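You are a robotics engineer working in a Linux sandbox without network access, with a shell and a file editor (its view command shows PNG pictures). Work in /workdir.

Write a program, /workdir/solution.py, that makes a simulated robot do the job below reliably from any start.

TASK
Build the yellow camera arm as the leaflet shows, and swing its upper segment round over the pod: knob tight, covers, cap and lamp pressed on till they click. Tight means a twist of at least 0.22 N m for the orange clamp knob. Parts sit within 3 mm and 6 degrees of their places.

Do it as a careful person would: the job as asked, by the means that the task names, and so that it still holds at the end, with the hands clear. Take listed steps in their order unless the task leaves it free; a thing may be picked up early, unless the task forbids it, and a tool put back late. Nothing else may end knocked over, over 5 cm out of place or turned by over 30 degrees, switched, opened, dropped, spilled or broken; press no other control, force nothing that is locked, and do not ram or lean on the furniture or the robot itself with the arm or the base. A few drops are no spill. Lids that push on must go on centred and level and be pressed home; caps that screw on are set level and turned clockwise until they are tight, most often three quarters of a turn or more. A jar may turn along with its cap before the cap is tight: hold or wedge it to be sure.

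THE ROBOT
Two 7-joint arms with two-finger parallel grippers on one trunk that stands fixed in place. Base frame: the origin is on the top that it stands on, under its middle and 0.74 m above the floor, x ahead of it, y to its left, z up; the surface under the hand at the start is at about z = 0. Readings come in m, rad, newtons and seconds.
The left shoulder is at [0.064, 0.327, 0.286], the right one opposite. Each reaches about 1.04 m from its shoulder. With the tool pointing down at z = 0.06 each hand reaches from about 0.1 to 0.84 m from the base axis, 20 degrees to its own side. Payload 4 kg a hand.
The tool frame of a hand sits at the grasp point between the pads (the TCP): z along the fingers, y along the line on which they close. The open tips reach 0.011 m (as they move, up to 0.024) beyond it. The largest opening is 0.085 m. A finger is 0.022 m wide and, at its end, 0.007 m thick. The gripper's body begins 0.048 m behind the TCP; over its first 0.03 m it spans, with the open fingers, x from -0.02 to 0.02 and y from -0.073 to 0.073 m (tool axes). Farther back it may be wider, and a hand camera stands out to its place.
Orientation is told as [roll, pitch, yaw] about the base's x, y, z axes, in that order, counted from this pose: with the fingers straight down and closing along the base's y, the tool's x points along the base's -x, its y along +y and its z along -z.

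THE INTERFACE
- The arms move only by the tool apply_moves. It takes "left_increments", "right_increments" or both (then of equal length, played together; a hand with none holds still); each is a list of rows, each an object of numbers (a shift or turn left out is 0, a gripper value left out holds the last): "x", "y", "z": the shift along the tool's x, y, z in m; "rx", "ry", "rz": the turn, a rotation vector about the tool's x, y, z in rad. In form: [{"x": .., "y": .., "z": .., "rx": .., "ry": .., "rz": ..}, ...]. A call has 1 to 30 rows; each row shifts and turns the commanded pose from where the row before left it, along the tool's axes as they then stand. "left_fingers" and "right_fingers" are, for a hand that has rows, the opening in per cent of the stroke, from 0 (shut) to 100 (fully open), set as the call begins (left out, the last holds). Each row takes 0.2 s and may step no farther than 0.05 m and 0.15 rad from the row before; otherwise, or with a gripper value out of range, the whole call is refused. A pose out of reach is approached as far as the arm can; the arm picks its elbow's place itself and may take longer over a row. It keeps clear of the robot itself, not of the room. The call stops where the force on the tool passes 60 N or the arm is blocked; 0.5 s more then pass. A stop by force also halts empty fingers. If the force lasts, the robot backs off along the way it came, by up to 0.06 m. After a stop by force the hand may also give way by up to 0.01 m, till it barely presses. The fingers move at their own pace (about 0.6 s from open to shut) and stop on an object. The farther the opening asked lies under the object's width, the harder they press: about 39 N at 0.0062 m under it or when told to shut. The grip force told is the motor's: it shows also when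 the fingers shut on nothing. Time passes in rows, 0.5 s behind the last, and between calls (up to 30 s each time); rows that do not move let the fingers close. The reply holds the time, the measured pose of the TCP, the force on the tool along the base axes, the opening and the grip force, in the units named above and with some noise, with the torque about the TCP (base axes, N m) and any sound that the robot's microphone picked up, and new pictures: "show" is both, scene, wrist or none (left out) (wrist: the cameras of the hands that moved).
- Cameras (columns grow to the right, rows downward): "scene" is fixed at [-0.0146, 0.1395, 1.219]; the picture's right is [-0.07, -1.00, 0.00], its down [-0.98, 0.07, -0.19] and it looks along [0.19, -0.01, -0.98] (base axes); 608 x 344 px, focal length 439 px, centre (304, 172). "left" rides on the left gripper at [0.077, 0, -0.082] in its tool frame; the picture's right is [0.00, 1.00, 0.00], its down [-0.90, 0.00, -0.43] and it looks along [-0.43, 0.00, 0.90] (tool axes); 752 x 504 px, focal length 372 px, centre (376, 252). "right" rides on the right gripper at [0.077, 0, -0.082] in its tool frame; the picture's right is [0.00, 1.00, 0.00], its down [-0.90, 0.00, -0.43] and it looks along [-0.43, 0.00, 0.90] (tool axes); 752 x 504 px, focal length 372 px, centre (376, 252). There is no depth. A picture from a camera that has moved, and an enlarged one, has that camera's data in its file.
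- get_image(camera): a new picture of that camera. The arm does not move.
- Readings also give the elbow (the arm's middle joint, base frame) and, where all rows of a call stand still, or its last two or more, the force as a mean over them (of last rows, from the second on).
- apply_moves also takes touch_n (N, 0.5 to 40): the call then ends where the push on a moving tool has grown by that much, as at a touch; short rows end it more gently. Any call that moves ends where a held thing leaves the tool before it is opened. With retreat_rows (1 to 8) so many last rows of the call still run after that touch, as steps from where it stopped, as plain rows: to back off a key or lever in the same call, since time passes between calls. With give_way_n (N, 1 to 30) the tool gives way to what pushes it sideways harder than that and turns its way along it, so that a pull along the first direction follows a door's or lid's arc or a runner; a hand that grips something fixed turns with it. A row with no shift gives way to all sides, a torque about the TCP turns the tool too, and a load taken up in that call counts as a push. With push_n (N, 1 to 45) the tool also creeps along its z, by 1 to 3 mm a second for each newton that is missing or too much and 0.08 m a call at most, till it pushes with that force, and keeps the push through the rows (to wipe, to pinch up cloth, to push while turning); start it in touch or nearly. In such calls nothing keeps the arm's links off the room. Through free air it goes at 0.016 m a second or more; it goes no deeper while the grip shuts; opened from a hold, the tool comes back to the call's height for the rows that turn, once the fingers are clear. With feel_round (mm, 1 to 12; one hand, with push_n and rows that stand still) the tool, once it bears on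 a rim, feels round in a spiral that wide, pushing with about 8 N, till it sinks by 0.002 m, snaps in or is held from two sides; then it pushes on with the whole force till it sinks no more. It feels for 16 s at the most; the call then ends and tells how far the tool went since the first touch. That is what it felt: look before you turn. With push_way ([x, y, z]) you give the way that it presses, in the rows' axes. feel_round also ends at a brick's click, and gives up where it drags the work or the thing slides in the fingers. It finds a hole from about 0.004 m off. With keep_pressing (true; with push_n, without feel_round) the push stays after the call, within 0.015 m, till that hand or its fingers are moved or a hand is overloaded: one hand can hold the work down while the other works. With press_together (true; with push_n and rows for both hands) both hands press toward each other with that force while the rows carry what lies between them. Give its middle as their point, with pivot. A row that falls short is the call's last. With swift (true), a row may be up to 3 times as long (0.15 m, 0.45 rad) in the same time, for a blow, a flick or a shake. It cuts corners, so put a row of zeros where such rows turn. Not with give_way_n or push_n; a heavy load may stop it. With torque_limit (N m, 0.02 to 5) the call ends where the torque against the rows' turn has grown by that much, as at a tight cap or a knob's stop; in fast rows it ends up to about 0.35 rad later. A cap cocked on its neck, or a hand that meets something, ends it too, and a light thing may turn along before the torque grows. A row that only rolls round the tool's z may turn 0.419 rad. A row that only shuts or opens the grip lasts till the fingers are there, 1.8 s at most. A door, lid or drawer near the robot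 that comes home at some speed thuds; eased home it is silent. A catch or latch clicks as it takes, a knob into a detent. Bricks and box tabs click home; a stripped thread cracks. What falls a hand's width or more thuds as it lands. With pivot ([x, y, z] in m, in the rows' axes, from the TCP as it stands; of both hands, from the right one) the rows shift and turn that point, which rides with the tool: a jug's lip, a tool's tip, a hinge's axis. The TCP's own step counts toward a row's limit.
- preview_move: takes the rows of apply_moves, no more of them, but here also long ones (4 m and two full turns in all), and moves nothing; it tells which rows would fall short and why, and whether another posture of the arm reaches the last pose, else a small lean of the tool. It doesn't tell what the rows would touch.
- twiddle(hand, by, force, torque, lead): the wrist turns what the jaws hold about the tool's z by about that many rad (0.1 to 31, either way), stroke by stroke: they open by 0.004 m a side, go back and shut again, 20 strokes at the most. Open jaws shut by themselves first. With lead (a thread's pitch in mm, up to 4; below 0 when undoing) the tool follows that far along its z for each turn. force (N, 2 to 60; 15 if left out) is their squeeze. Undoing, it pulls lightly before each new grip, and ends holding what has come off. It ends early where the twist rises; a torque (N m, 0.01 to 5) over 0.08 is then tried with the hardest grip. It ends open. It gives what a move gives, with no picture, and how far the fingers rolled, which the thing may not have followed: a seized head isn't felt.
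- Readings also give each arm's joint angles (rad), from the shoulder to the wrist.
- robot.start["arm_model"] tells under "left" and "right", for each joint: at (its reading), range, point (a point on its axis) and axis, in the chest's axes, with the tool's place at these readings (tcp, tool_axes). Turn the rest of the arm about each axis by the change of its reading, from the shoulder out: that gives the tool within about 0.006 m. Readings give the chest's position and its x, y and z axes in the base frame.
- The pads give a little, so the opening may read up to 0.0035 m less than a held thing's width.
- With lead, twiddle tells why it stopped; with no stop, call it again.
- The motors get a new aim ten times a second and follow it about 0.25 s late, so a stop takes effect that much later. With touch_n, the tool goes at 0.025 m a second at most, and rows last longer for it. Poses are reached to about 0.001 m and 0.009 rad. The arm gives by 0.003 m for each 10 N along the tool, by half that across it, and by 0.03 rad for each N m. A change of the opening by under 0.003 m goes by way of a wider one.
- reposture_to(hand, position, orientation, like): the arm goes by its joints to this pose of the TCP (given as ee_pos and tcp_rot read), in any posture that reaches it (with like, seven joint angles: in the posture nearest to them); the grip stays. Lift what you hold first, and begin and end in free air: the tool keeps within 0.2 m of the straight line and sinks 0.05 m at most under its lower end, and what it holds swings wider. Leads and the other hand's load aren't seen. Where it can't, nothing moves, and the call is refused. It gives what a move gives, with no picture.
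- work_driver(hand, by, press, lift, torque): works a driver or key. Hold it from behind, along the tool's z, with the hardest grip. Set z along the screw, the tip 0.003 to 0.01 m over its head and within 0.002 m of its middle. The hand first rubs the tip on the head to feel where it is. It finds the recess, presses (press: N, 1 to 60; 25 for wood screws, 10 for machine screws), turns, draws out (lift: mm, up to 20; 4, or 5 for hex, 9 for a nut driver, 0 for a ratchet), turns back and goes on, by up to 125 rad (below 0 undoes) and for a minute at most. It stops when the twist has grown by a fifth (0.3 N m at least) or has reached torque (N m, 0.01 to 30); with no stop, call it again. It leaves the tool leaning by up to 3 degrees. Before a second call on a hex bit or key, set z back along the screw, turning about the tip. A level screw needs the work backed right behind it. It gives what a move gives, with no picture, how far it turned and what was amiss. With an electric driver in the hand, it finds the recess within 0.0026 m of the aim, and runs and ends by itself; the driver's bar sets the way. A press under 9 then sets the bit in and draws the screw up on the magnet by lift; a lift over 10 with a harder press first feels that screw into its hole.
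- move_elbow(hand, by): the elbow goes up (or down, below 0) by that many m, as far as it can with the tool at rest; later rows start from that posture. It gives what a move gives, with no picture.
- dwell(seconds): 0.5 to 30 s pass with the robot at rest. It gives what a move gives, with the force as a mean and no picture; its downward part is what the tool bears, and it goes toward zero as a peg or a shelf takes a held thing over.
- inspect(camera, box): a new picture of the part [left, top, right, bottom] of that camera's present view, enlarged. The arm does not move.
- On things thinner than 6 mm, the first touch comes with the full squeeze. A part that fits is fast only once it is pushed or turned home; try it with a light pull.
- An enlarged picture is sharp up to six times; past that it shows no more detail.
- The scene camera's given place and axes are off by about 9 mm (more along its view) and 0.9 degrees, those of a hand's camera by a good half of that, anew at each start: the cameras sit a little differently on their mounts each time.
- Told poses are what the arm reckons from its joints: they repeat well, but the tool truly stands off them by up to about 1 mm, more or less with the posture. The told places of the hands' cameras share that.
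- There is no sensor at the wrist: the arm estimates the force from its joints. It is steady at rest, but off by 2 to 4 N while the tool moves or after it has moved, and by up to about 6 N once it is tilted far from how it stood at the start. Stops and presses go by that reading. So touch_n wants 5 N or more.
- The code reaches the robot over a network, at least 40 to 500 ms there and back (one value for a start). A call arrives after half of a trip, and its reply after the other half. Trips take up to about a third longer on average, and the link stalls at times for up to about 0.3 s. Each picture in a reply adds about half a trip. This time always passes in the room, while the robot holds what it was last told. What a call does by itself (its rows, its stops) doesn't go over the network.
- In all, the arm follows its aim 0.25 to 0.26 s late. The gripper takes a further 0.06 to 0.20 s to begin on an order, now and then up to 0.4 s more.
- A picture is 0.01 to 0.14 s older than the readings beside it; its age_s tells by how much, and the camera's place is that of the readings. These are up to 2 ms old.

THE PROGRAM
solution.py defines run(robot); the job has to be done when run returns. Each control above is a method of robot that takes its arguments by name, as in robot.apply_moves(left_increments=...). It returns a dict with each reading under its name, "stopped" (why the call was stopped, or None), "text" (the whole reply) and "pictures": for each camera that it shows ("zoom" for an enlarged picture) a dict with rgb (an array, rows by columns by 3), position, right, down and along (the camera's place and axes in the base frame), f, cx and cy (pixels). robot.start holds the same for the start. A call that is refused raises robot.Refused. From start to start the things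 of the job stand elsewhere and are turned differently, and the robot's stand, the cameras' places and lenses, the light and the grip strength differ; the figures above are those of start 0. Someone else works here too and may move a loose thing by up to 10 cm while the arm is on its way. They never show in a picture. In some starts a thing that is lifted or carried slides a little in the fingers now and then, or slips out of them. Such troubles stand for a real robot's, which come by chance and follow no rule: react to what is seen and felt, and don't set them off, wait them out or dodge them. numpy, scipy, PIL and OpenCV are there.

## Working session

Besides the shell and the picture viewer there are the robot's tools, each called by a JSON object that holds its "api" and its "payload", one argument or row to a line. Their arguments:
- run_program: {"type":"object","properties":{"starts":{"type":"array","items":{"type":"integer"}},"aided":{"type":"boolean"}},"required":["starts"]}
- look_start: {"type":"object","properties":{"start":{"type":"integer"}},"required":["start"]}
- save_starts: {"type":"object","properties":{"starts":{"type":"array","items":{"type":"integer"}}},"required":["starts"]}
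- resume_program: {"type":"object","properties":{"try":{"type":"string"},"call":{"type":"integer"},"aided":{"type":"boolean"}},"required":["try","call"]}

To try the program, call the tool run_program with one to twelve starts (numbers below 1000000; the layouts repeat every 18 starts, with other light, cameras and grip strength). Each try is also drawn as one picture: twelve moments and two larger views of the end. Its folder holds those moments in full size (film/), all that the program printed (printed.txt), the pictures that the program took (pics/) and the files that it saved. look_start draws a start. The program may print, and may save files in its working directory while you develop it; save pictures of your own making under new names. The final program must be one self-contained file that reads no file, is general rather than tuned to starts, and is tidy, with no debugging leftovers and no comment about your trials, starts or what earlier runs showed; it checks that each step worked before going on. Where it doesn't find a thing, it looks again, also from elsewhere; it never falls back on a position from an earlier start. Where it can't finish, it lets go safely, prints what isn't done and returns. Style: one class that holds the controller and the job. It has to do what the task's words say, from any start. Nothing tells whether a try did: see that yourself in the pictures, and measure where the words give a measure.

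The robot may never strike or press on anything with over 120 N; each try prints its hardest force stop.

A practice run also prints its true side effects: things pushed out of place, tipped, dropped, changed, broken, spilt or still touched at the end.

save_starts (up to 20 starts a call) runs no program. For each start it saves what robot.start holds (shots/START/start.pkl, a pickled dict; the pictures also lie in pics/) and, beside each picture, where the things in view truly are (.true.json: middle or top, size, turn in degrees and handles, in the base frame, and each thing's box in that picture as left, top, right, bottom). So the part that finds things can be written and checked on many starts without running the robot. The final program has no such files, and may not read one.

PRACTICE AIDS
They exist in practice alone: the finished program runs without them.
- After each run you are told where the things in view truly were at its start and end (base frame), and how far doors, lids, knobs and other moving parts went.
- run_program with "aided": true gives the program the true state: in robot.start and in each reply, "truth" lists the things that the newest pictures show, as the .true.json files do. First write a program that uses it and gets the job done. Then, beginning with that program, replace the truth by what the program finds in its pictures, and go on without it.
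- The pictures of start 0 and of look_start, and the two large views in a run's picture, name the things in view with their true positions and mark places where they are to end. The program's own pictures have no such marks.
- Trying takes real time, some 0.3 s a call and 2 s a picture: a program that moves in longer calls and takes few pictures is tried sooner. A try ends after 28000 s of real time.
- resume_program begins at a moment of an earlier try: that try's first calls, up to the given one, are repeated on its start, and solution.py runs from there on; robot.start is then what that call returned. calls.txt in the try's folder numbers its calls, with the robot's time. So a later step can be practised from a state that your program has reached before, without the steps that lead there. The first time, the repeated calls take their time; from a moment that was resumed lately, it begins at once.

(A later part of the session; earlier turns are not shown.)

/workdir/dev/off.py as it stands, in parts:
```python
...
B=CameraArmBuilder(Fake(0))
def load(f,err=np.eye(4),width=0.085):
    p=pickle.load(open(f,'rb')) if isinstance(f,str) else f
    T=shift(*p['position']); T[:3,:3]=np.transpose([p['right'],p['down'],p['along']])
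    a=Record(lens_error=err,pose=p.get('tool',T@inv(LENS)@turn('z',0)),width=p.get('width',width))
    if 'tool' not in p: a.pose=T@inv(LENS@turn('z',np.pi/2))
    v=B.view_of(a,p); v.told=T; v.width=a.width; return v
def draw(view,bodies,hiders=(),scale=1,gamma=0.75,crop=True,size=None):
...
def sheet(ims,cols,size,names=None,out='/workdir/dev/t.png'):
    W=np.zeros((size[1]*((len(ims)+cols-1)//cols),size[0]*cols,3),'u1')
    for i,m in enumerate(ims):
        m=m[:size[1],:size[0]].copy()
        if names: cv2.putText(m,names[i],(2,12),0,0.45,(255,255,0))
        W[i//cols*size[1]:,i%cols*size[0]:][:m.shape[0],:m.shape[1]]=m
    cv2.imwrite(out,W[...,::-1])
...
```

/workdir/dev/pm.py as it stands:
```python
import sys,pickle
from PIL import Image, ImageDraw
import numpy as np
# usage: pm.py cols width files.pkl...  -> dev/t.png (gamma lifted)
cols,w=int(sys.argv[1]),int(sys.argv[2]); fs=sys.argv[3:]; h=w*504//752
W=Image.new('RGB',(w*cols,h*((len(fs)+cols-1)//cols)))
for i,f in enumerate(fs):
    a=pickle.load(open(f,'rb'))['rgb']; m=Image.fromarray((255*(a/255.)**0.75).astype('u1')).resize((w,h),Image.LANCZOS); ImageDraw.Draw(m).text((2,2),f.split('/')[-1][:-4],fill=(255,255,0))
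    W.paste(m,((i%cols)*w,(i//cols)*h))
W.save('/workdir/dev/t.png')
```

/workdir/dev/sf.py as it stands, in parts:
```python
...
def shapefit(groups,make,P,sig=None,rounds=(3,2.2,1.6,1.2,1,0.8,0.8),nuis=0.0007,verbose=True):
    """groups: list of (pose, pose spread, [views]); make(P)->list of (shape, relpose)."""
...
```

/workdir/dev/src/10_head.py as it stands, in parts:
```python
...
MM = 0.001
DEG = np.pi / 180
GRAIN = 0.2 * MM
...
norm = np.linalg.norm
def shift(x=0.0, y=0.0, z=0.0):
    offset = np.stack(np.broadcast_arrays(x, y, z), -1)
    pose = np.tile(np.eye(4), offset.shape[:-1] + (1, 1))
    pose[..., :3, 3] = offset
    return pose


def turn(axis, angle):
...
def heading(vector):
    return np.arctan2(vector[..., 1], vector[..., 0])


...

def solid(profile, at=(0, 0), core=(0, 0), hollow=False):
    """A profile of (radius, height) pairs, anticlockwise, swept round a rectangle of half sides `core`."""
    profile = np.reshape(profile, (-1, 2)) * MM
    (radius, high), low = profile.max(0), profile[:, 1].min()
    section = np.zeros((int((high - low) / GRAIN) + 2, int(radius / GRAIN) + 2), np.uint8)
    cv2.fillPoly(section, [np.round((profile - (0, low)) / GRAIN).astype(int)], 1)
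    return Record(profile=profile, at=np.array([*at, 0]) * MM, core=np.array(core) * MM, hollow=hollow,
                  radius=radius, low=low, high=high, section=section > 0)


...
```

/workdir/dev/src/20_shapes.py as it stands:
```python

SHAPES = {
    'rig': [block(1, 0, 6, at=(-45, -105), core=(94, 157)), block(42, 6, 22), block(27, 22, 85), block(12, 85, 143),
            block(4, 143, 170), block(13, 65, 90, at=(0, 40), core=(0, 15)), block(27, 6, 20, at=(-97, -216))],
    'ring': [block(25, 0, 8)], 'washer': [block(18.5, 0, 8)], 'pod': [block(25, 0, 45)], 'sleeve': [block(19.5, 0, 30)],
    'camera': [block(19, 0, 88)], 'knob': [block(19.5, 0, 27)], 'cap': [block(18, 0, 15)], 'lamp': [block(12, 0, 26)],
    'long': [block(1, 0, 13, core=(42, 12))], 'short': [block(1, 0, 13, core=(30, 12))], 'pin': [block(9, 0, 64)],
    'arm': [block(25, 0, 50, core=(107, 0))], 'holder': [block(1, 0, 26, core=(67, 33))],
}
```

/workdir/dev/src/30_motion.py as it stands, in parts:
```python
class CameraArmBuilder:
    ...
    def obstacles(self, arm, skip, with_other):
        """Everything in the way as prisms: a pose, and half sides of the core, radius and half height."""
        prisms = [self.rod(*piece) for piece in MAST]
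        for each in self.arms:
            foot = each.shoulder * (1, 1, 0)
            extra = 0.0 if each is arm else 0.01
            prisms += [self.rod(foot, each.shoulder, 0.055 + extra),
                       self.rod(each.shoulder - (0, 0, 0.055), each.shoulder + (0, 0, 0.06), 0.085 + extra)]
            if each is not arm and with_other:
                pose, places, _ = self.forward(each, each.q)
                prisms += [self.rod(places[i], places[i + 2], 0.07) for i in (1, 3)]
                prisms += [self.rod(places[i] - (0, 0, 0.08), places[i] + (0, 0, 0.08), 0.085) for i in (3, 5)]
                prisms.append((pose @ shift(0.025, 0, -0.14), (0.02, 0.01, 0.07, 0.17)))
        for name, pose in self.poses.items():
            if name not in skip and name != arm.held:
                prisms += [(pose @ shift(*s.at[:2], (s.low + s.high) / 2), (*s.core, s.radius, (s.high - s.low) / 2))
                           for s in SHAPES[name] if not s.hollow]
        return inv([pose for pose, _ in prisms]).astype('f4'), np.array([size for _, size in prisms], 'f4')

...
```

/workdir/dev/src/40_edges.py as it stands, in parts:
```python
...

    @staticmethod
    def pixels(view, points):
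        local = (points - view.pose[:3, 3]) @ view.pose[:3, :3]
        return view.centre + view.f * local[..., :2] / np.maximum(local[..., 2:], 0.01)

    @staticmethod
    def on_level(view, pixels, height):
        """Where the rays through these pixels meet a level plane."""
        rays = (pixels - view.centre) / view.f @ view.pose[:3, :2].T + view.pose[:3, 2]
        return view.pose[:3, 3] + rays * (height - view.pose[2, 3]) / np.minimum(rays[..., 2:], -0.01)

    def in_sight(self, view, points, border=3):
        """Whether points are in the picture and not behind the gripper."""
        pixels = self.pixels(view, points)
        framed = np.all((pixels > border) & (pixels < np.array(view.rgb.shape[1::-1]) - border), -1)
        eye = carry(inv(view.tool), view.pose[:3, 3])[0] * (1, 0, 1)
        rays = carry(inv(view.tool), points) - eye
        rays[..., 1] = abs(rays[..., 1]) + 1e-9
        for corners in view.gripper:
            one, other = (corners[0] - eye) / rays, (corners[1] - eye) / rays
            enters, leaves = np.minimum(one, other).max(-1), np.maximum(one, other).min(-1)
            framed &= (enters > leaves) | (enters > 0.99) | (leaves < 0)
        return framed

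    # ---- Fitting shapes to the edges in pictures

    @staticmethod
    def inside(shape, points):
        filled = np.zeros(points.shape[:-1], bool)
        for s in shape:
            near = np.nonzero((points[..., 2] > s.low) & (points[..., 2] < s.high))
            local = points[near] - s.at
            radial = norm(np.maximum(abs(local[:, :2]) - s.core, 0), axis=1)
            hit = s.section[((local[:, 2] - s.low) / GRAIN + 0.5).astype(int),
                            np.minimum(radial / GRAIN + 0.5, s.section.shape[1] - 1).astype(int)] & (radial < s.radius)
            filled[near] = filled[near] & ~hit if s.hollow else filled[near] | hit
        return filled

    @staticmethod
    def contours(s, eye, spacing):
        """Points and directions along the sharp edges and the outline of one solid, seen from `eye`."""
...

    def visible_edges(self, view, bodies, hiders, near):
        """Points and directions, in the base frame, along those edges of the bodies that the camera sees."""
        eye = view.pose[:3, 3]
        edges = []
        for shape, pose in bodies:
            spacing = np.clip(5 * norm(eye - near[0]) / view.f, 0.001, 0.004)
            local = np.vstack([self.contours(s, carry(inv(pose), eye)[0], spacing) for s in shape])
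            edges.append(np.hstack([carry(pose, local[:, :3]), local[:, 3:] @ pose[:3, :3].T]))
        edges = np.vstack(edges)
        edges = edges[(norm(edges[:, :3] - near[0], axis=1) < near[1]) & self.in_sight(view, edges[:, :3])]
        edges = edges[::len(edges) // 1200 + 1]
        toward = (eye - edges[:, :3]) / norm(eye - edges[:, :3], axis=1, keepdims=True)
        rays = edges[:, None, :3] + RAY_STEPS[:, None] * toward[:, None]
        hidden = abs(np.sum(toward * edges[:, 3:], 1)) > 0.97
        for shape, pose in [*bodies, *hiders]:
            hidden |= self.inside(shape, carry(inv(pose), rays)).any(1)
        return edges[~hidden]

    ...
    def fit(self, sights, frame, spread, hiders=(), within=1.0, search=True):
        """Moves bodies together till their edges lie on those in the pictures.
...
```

```bash
cd /workdir/dev && wc -l m*.py && cat m3.py m4.py m5.py | cut -c1-330; ls ../runs/005_start0 ../runs/010_start0 | tr '\n' ' '
```

```text
  16 m1.py
  20 m2.py
   8 m3.py
  23 m4.py
  16 m5.py
  12 mont.py
  95 total
from sf import *
cal=pickle.load(open('cal0.pkl','rb')); ref=pickle.load(open('ba_ref.pkl','rb')); R5='/workdir/runs/005_start0/'
v=load('/workdir/runs/010_start18/cal_r_7.pkl',ref[18,'r']); w=load('/workdir/runs/010_start36/cal_r_6.pkl',ref[36,'r'])
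O=np.array([.447,.168,0.008])
A=[ortho(x,O,(0,-1,0),(1,0,0),(-80,280),(-170,50),0.4,10,0.8) for x in(v,w)]
v=load('/workdir/runs/006_start0/arm_side.pkl',cal['left']); T=v.pose
A.append(ortho(v,(0.38,0.12*-1+0.0255,0.33-0.012-fingertip(0.051)),(1,0,0),(0,0,1),(-150,150),(-10,75),0.17,10,0.8))
W=np.zeros((1060,1800,3),'u1'); W[:550,:900]=A[0]; W[:550,900:]=A[1]; W[555:555+A[2].shape[0],:A[2].shape[1]]=A[2]; cv2.imwrite('t.png',W[...,::-1]); print(T[:3,3])
from sf import *
cal=pickle.load(open('cal0.pkl','rb')); ref=pickle.load(open('ba_ref.pkl','rb')); R5='/workdir/runs/005_start0/'; I=np.eye(4)
def rig(p):
    g=Record(**p)
    return [([block(0.5,0,g.t,at=((g.x0+g.x1)/2,(g.y0+g.y1)/2),core=((g.x1-g.x0)/2-.5,(g.y1-g.y0)/2-.5)),
      block(0.3,g.t,g.t+0.2,at=(g.lx,g.ly),core=(9.7,64.7)),
      solid((20.5,g.t,g.sr,g.t,g.sr,g.sh,g.sc,g.sh,20.5,g.sh-2),at=(g.sx,g.sy)),
      solid((0,g.t,g.fr,g.t,g.fr,g.fh,g.cr,g.ch,g.cr2,g.ch2,g.tr,g.th,0,g.th)),
      solid((0,g.th,g.pr,g.th,g.pr,g.ph-2,g.pr-2,g.ph,g.ur,g.ph,g.ur,g.uh-1,g.ur-1,g.uh,0,g.uh)),
      solid((g.hr,g.l0,g.lr,g.l0,g.lr,g.l1,g.hc,g.l1,g.hr,g.l1-1.5),at=(0,g.lug)),
      block(0.5,g.b0,g.b1,at=(0,36),core=(g.bw,11))],I)]
P=dict(t=8,x0=-144,x1=46,y0=-276,y1=84,lx=-122.5,ly=-62,sr=27.8,sh=20,sc=22.5,sx=-104,sy=-230,fr=44,fh=16,cr=30,ch=30,cr2=27,ch2=68,tr=28,th=80,pr=12,ph=136,ur=3.8,uh=162,hr=4.5,l0=66,lr=15,l1=88,hc=6,lug=56,b0=64,b1=78,bw=10)
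T=shift(.450,.172,0); G=[]
for (st,h),E in ref.items():
    V=[load(f,E) for i in (0,6,7,8,9) for f in glob.glob(f'/workdir/runs/010_start{st}/cal_{h}_{i}*.pkl')]
    G.append((T,[.003,.003,.001,0,0,.01],V))
V=[load(R5+n+'.pkl',cal['right']) for n in('plate','post_top','post_side','post_top_w','post_side_w','seat_top')]
G.append((T,[.003,.003,.001,0,0,.01],V))
for g in G:
    for v in g[2]: v.gripper=v.gripper+np.array([(-.004,-.005,0),(.004,.005,.006)])
P,poses,S=shapefit(G,rig,P,{k:2 for k in P},rounds=(6,5,4,3,2.2,1.6,1.2,1,.8),nuis=0.001)
print([step_of(T)[[0,1,2,5]]*1000 for T in poses])
sheet([draw(v,b,size=(660,500),gamma=0.6) for v,b in S[-6:-3]+S[10:13]],3,(660,500))
from sf import *
cal=pickle.load(open('cal0.pkl','rb')); R5='/workdir/runs/005_start0/'; I=np.eye(4)
def arm(p):
    g=Record(**p)
    return [([block(g.w,0,28,at=(g.hub/2,0),core=(g.hub/2,0)),block(g.tr,0,28,at=(g.tail,0)),block(g.br,28,50,at=(g.hub,0)),block(g.sp,28,38),
      block(g.uw,38,60),block(g.hw,38,60,at=(g.head/2,0),core=(g.head/2,0)),block(g.bolt,60,66),
      block(g.bore,-1,51,at=(g.hub,0),hollow=True),block(g.hole,-1,29,at=(g.tail,0),hollow=True),block(g.hb,37,61,at=(g.head,0),hollow=True),
      block(0.3,52,60.1,at=(g.s1,0),core=(g.sl,g.sw),hollow=True),block(0.3,20,28.1,at=(g.s2,0),core=(g.ll,g.sw),hollow=True)],I)]
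P=dict(w=25.5,hub=170,tail=225,tr=14,br=20,sp=22,uw=24.5,hw=21,head=120,bolt=8,bore=12.3,hole=4.4,hb=14.5,s1=62,sl=27.5,sw=8.7,s2=85,ll=39.5)
T=shift(.322,-.25,0)@turn('z',117*DEG)@shift(-0.107)
V=[load(R5+n+'.pkl',cal['right']) for n in('arm_top','arm_top2','arm_top_w','arm_top2_w')]
for v in V: v.gripper=()
r=B.fit([(V[0],[(arm(P)[0][0],T)])],T@shift(0.1),[.005,.005,0,0,0,.02]); T=r.move@T
P,poses,S=shapefit([(T,[.003,.003,.0005,0,0,.01],V)],arm,P,rounds=(5,4,3,2.2,1.6,1.2,1,.8))
print(poses[0]@shift(0.107)@[0,0,0,1000])
sheet([draw(v,b,size=(1500,420),gamma=0.6) for v,b in S[:2]],1,(1500,420))
../runs/005_start0: arm_top.pkl arm_top.png arm_top2.pkl arm_top2.png arm_top2_w.pkl arm_top2_w.png arm_top_w.pkl arm_top_w.png calls.txt cam_top.pkl cam_top.png cam_top_w.pkl cam_top_w.png cap_top.pkl cap_top.png cap_top_w.pkl cap_top_w.png film film.png holder_top.pkl holder_top.png holder_top_w.pkl holder_top_w.png knob_top.pkl knob_top.png knob_top_w.pkl knob_top_w.png lamp_top.pkl lamp_top.png lamp_top_w.pkl lamp_top_w.png long_top.pkl long_top.png long_top_w.pkl long_top_w.png pics pin_top.pkl pin_top.png pin_top_w.pkl pin_top_w.png plate.pkl plate.png plate_w.pkl plate_w.png pod_top.pkl pod_top.png pod_top_w.pkl pod_top_w.png post_side.pkl post_side.png post_side_w.pkl post_side_w.png post_top.pkl post_top.png post_top_w.pkl post_top_w.png printed.txt ring_top.pkl ring_top.png ring_top_w.pkl ring_top_w.png seat_side.pkl seat_side.png seat_side_w.pkl seat_side_w.png seat_top.pkl seat_top.png seat_top_w.pkl seat_top_w.png short_top.pkl short_top.png short_top_w.pkl short_top_w.png solution.py washer_top.pkl washer_top.png washer_top_w.pkl washer_top_w.png  ../runs/010_start0: calls.txt film film.png log.txt pics printed.txt side_camera.pkl side_camera_w.pkl side_cap.pkl side_cap_w.pkl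 side_knob.pkl side_knob_w.pkl side_lamp.pkl side_lamp_w.pkl side_long.pkl side_long_w.pkl side_pin.pkl side_pin_w.pkl side_pod.pkl side_pod_w.pkl side_ring.pkl side_ring_w.pkl side_seat.pkl side_seat_w.pkl side_short.pkl side_short_w.pkl side_sleeve.pkl side_sleeve_w.pkl side_washer.pkl side_washer_w.pkl solution.py 
```

```bash
cd /workdir/dev && rm -f t.png && R=../runs/005_start0; S=../runs/010_start0; python3 pm.py 4 450 $R/arm_top.pkl $R/arm_top2.pkl $R/post_side.pkl $S/side_pod.pkl $S/side_camera.pkl $R/cam_top.pkl $S/side_knob.pkl $S/side_long.pkl $S/side_sleeve.pkl $S/side_lamp.pkl $S/side_cap.pkl $S/side_pin.pkl
```

```text
(no output)
```

View /workdir/dev/t.png

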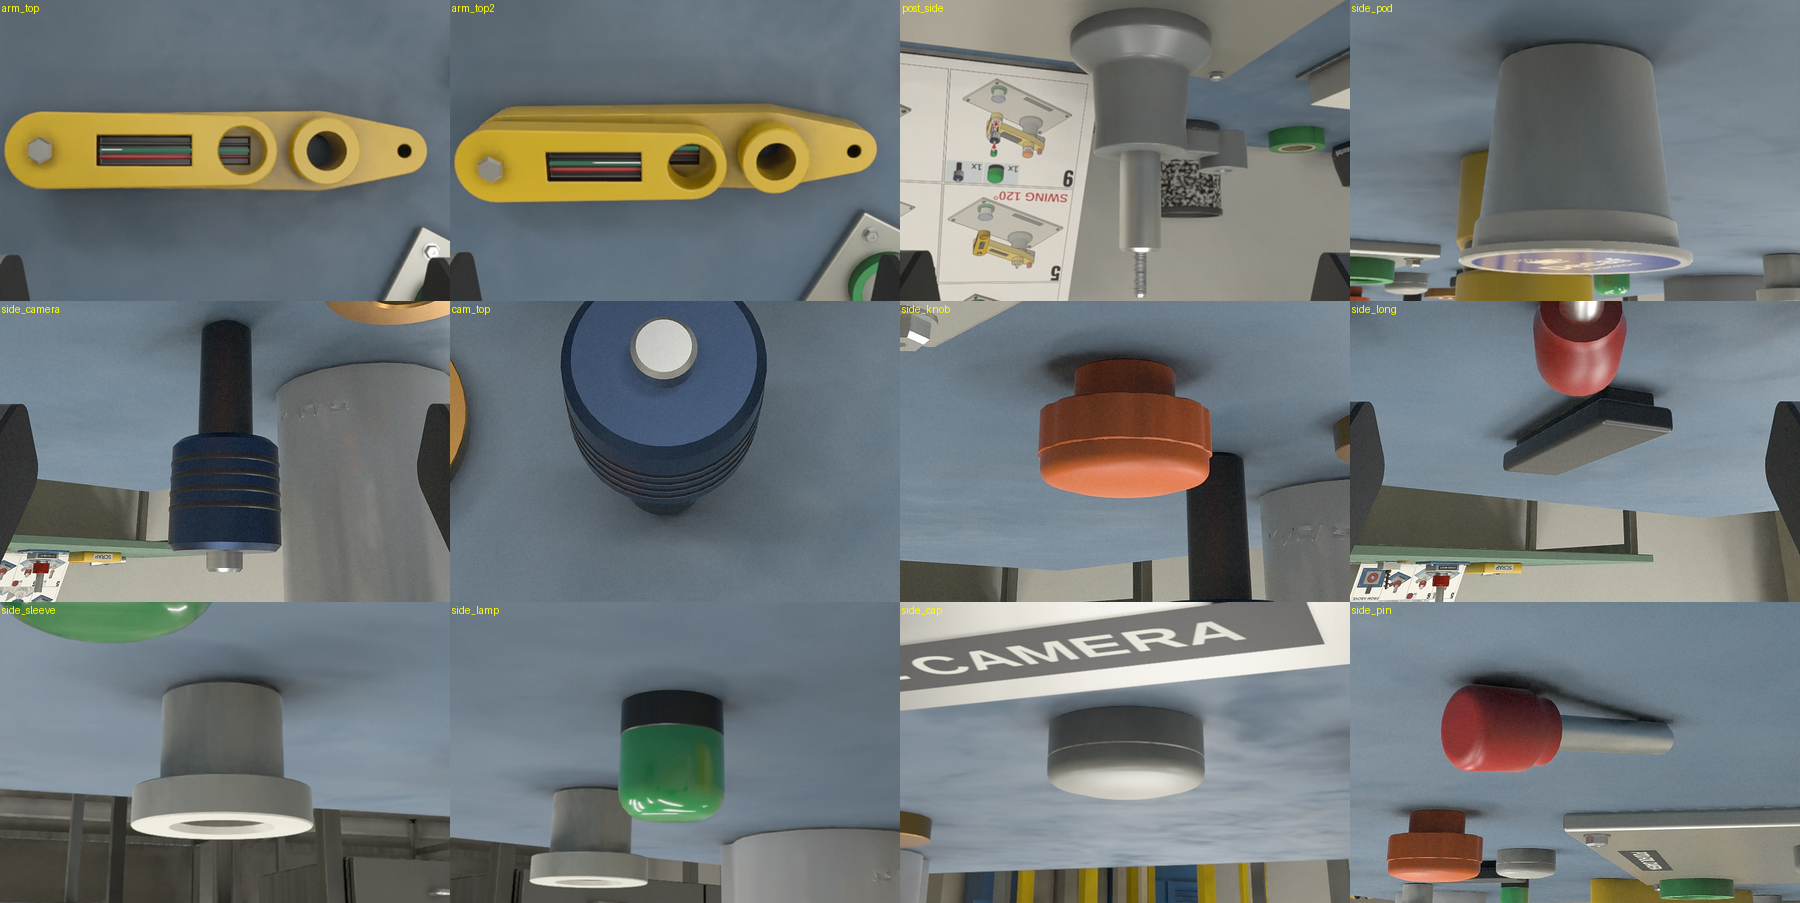

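```bash
cd /workdir/dev && python3 - <<'E'
import re
p='src/10_head.py'; s=open(p).read()
a=s.index('def solid('); b=s.index('DOWN = ')
s=s[:a]+'''def solid(profile, at=(0, 0), core=(0, 0), taper=0.0, hollow=False):
    """A profile of (radius, height) pairs, anticlockwise, swept round a rectangle of half sides `core`.

    Along x the radius grows by `taper` for each unit of length. A hollow solid is cut out of those before it.
    """
    profile = np.reshape(profile, (-1, 2)) * MM
    (radius, high), low = profile.max(0), profile[:, 1].min()
    section = np.zeros((int((high - low) / GRAIN) + 2, int(radius / GRAIN) + 2), np.uint8)
    cv2.fillPoly(section, [np.round((profile - (0, low)) / GRAIN).astype(int)], 1)
    return Record(profile=profile, at=np.array([*at, 0]) * MM, core=np.array(core) * MM, taper=taper, hollow=hollow,
                  radius=radius, low=low, high=high, section=section > 0)


def block(radius, low, high, bore=0, **where):
    return solid((bore, low, radius, low, radius, high, bore, high), **where)


'''+s[b:]
open(p,'w').write(s)
p='src/40_edges.py'; s=open(p).read()
s=s.replace('''            radial = norm(np.maximum(abs(local[:, :2]) - s.core, 0), axis=1)
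''','''            nearest = np.clip(local[:, :2] + abs(local[:, 1:2]) * (s.taper, 0), -s.core, s.core)
            radial = np.maximum(norm(local[:, :2] - nearest, axis=1) - s.taper * nearest[:, 0], 0)
''')
a=s.index('    @staticmethod\n    def contours'); b=s.index('    def visible_edges')
s=s[:a]+'''    @staticmethod
    def contours(s, eye, spacing):
        """Points and directions along the sharp edges and the outline of one solid, seen from `eye`."""
        def shares(length):
            count = int(round(length / spacing))
            return (np.arange(count) + 0.5) / max(count, 1)

        sides = np.diff(s.profile, axis=0, append=s.profile[:1])
        normals = sides[:, ::-1] * (1, -1) / norm(sides, axis=1, keepdims=True)
        corners = np.array([(1, 1), (-1, 1), (-1, -1), (1, -1)]) * s.core
        bounds = np.arange(5) * np.pi / 2 + np.array([0, 1, 0, -1, 0]) * np.arcsin(s.taper)
        eye = eye - s.at
        found = []
        for (radius, height), side, normal, before in zip(s.profile, sides, normals, np.roll(normals, 1, 0)):
            if radius == 0:
                continue
            angles, centres = [], []
            for corner, following, first, last in zip(corners, np.roll(corners, -1, 0), bounds, bounds[1:]):
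                arc, straight = shares(radius * np.pi / 2), shares(norm(following - corner))
                angles += [first + arc * (last - first), last + 0 * straight]
                centres += [corner + 0 * arc[:, None], corner + straight[:, None] * (following - corner)]
                away, here = eye[:2] - corner, radius + s.taper * corner[0]
                if abs(normal[0]) < 0.2:
                    continue
                cosine = (here - normal[1] * (eye[2] - height) / normal[0]) / norm(away)
                for angle in heading(away) + np.array([1, -1]) * np.arccos(cosine) if abs(cosine) < 1 else ():
                    if first <= angle % (2 * np.pi) < last:
                        out, along = np.array([np.cos(angle), np.sin(angle)]), shares(norm(side))[:, None]
                        way = np.array([*side[0] * out, side[1]])
                        found.append(np.hstack([(*(corner + here * out), height) + along * way,
                                                0 * along + way / norm(way)]))
            angles, centres = np.concatenate(angles), np.concatenate(centres)
            out = np.stack([np.cos(angles), np.sin(angles)], 1)
            rim = centres + (radius + s.taper * centres[:, :1]) * out
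            sight = np.stack([np.sum((eye[:2] - rim) * out, 1), eye[2] - height + 0 * angles], 1)
            edge = ((sight @ normal) * (sight @ before) < 0) | (normal @ before < 0.8)
            found.append(np.column_stack([rim, height + 0 * angles, -out[:, 1], out[:, 0], 0 * angles])[edge])
        return np.vstack(found) + (*s.at, 0, 0, 0)

'''+s[b:]
open(p,'w').write(s)
p='src/30_motion.py'; s=open(p).read()
s=s.replace('''                prisms += [(pose @ shift(*s.at[:2], (s.low + s.high) / 2), (*s.core, s.radius, (s.high - s.low) / 2))
                           for s in SHAPES[name] if not s.hollow]''','''                prisms += [(pose @ shift(*s.at[:2], (s.low + s.high) / 2),
                            (*s.core, s.radius + abs(s.taper) * s.core[0], (s.high - s.low) / 2))
                           for s in SHAPES[name] if not s.hollow]''')
open(p,'w').write(s)
open('src/20_shapes.py','w').write('''
FINGER = [block(4.7, 0.15, 1.65, at=(0, 18.75), core=(6.3, 14.05)),
          block(4.7, 1.65, 6.75, at=(0, 18.75), core=(6.3, 14.05)),
          block(0.3, 6.75, 13.5, at=(0, 21.4), core=(7, 15))]

# The two segments of the yellow arm both count from the foot of its elbow, with x along the segment.
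LOWER = [block(25.4, 0, 28, at=(85, 0), core=(85, 0)), block(19.8, 0, 28, at=(197.5, 0), core=(27.5, 0), taper=-0.2),
         block(20.5, 28, 50, at=(170, 0)), block(22.5, 28, 38), block(12.2, -1, 51, at=(170, 0), hollow=True),
         block(4.2, -1, 29, at=(225, 0), hollow=True), block(0.3, 20, 28.1, at=(85, 0), core=(39.7, 9), hollow=True)]
UPPER = [block(22, 38, 60, at=(60, 0), core=(60, 0), taper=-0.025), block(7.3, 60, 66),
         block(14.5, 37, 61, at=(120, 0), hollow=True), block(0.3, 52, 60.1, at=(60, 0), core=(28, 9), hollow=True)]
SHAPES = {
    'rig': [block(0.5, 0, 8, at=(-48, -95.25), core=(96.5, 179.25)),
            block(0.3, 8, 8.2, at=(-122.8, -60.3), core=(9.7, 64.7)),
            solid((20.5, 8, 28, 8, 28, 20, 22, 20, 20.5, 18.5), at=(-103.5, -230.2)),
            solid((0, 8, 44, 8, 44, 18, 30.9, 31, 0, 31)), solid((0, 31, 30.9, 31, 28, 80, 0, 80)),
            solid((0, 80, 12, 80, 12, 136, 10, 138, 0, 138)), block(3.7, 138, 163),
            solid((4.3, 65, 15, 65, 15, 87.5, 6, 87.5, 4.3, 86), at=(0, 55)),
            block(0.5, 65, 80, at=(0, 36), core=(10.5, 10.5))],
    'holder': [block(0.5, 0, 4, core=(67.5, 33.5)), block(0.5, 4, 26, core=(61.5, 25.5)),
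               block(11, 6, 27, at=(-34, 0), hollow=True), block(5, 6, 27, at=(41, 0), hollow=True)],
    'arm': LOWER + UPPER, 'lower': LOWER, 'upper': UPPER,
    'pod': [solid((0, 0, 18.5, 0, 21.3, 36.5, 22.5, 37, 22.5, 43.5, 25.4, 43.5, 25.4, 45, 0, 45)),
            block(22.6, 45, 45.2)],
    'ring': [solid((12.3, 0, 25, 0, 25, 8, 13, 8, 12.3, 7.3))],
    'washer': [solid((4.2, 0, 18.5, 0, 18.5, 8, 5, 8, 4.2, 7.2))],
    'pin': [solid((0, 0, 2.5, 0, 3.8, 2.5, 3.8, 42, 7.5, 42, 7.5, 46.5, 9, 48.5, 9, 61, 8.2, 63.2, 6, 64, 0, 64))],
    'knob': [solid((0, 0, 12, 0, 12, 9.5, 19.6, 9.5, 19.4, 23, 18.3, 25.8, 15.5, 27, 0, 27))],
    'cap': [solid((0, 0, 18, 0, 18, 11, 16.9, 13.9, 14, 15, 0, 15))],
    'short': [block(0.5, 0, 5, core=(27, 8.5)), block(1.5, 5, 13, core=(29.5, 11.5))],
    'long': [block(0.5, 0, 5, core=(39, 8.5)), block(1.5, 5, 13, core=(41.5, 11.5))],
    'sleeve': [solid((10.3, 0, 14.1, 0, 14.1, 22, 20.2, 22, 20.2, 30, 11.8, 30, 10.3, 28.5))],
    'camera': [block(10, 0, 45.5), solid((0, 45.5, 17.5, 45.5, 19, 47, 19, 80, 17, 82, 0, 82)),
               solid((0, 82, 6, 82, 6, 87, 5, 88, 0, 88))],
    'lamp': [block(12, 0, 7.5), solid((0, 7.5, 12, 7.5, 12, 20, 11.2, 23, 9, 25.2, 6, 26, 0, 26))],
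}
''')
E
python3 build.py core && cat > m6.py <<'E'
from sf import *
cal=pickle.load(open('cal0.pkl','rb')); R5='/workdir/runs/005_start0/'; I=np.eye(4)
def arm(p):
    g=Record(**p)
    return [([block(g.w,0,28,at=(85,0),core=(85,0)),block((g.w+g.tr)/2,0,28,at=((170+g.tail)/2,0),core=((g.tail-170)/2,0),taper=(g.tr-g.w)/(g.tail-170)),block(g.br,28,50,at=(g.hub,0)),block(22.5,28,38),
      block((g.uw+g.hw)/2,38,60,at=(g.head/2,0),core=(g.head/2,0),taper=(g.hw-g.uw)/g.head),block(g.bolt,60,66,at=(g.bx,0)),
      block(g.bore,-1,51,at=(g.hub,0),hollow=True),block(g.hole,-1,29,at=(g.tail,0),hollow=True),block(g.hb,37,61,at=(g.head,0),hollow=True),
      block(0.3,52,60.1,at=(g.s1,0),core=(g.sl,g.sw),hollow=True),block(0.3,20,28.1,at=(g.s2,0),core=(g.ll,g.sw),hollow=True)],I)]
P=dict(w=25.4,hub=170,tail=225,tr=14.5,br=20.5,uw=23.5,hw=20.5,head=120,bolt=7.3,bx=0,bore=12.2,hole=4.2,hb=14.5,s1=60,sl=28,sw=9,s2=85,ll=39.7)
T=shift(.322,-.25,0)@turn('z',117*DEG)@shift(-0.107)
V=[load(R5+n+'.pkl',cal['right']) for n in('arm_top','arm_top2','arm_top_w','arm_top2_w')]
for v in V: v.gripper=()
r=B.fit([(V[0],[(arm(P)[0][0],T)])],T@shift(0.1),[.005,.005,0,0,0,.02]); T=r.move@T; print(r.support)
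P,poses,S=shapefit([(T,[.003,.003,.0005,0,0,.01],V)],arm,P,rounds=(3,2.2,1.6,1.2,1,.8))
sheet([draw(v,b,size=(1500,420),gamma=0.6) for v,b in S[:2]],1,(1500,420))
E
rm -f t.png; python3 m6.py; python3 -c "
from off import *
print(B.arms[0].limits.T)"
```

```text
0.5926118
w=25.37(0.1) hub=170.00(0.2) tail=224.64(0.3) tr=15.14(0.1) br=20.56(0.1) uw=23.08(0.1) hw=20.59(0.1) head=118.05(0.2) bolt=7.15(0.1) bx=0.04(0.3) bore=11.95(0.1) hole=4.23(0.2) hb=14.47(0.1) s1=59.76(0.2) sl=27.88(0.1) sw=8.95(0.1) s2=84.68(0.7) ll=39.38(0.7) | sup 0.78
[[-3.05 -2.2  -3.05  0.03 -3.05 -2.04 -3.05]
 [ 3.05  2.2   3.05  2.53  3.05  2.04  3.05]]
```

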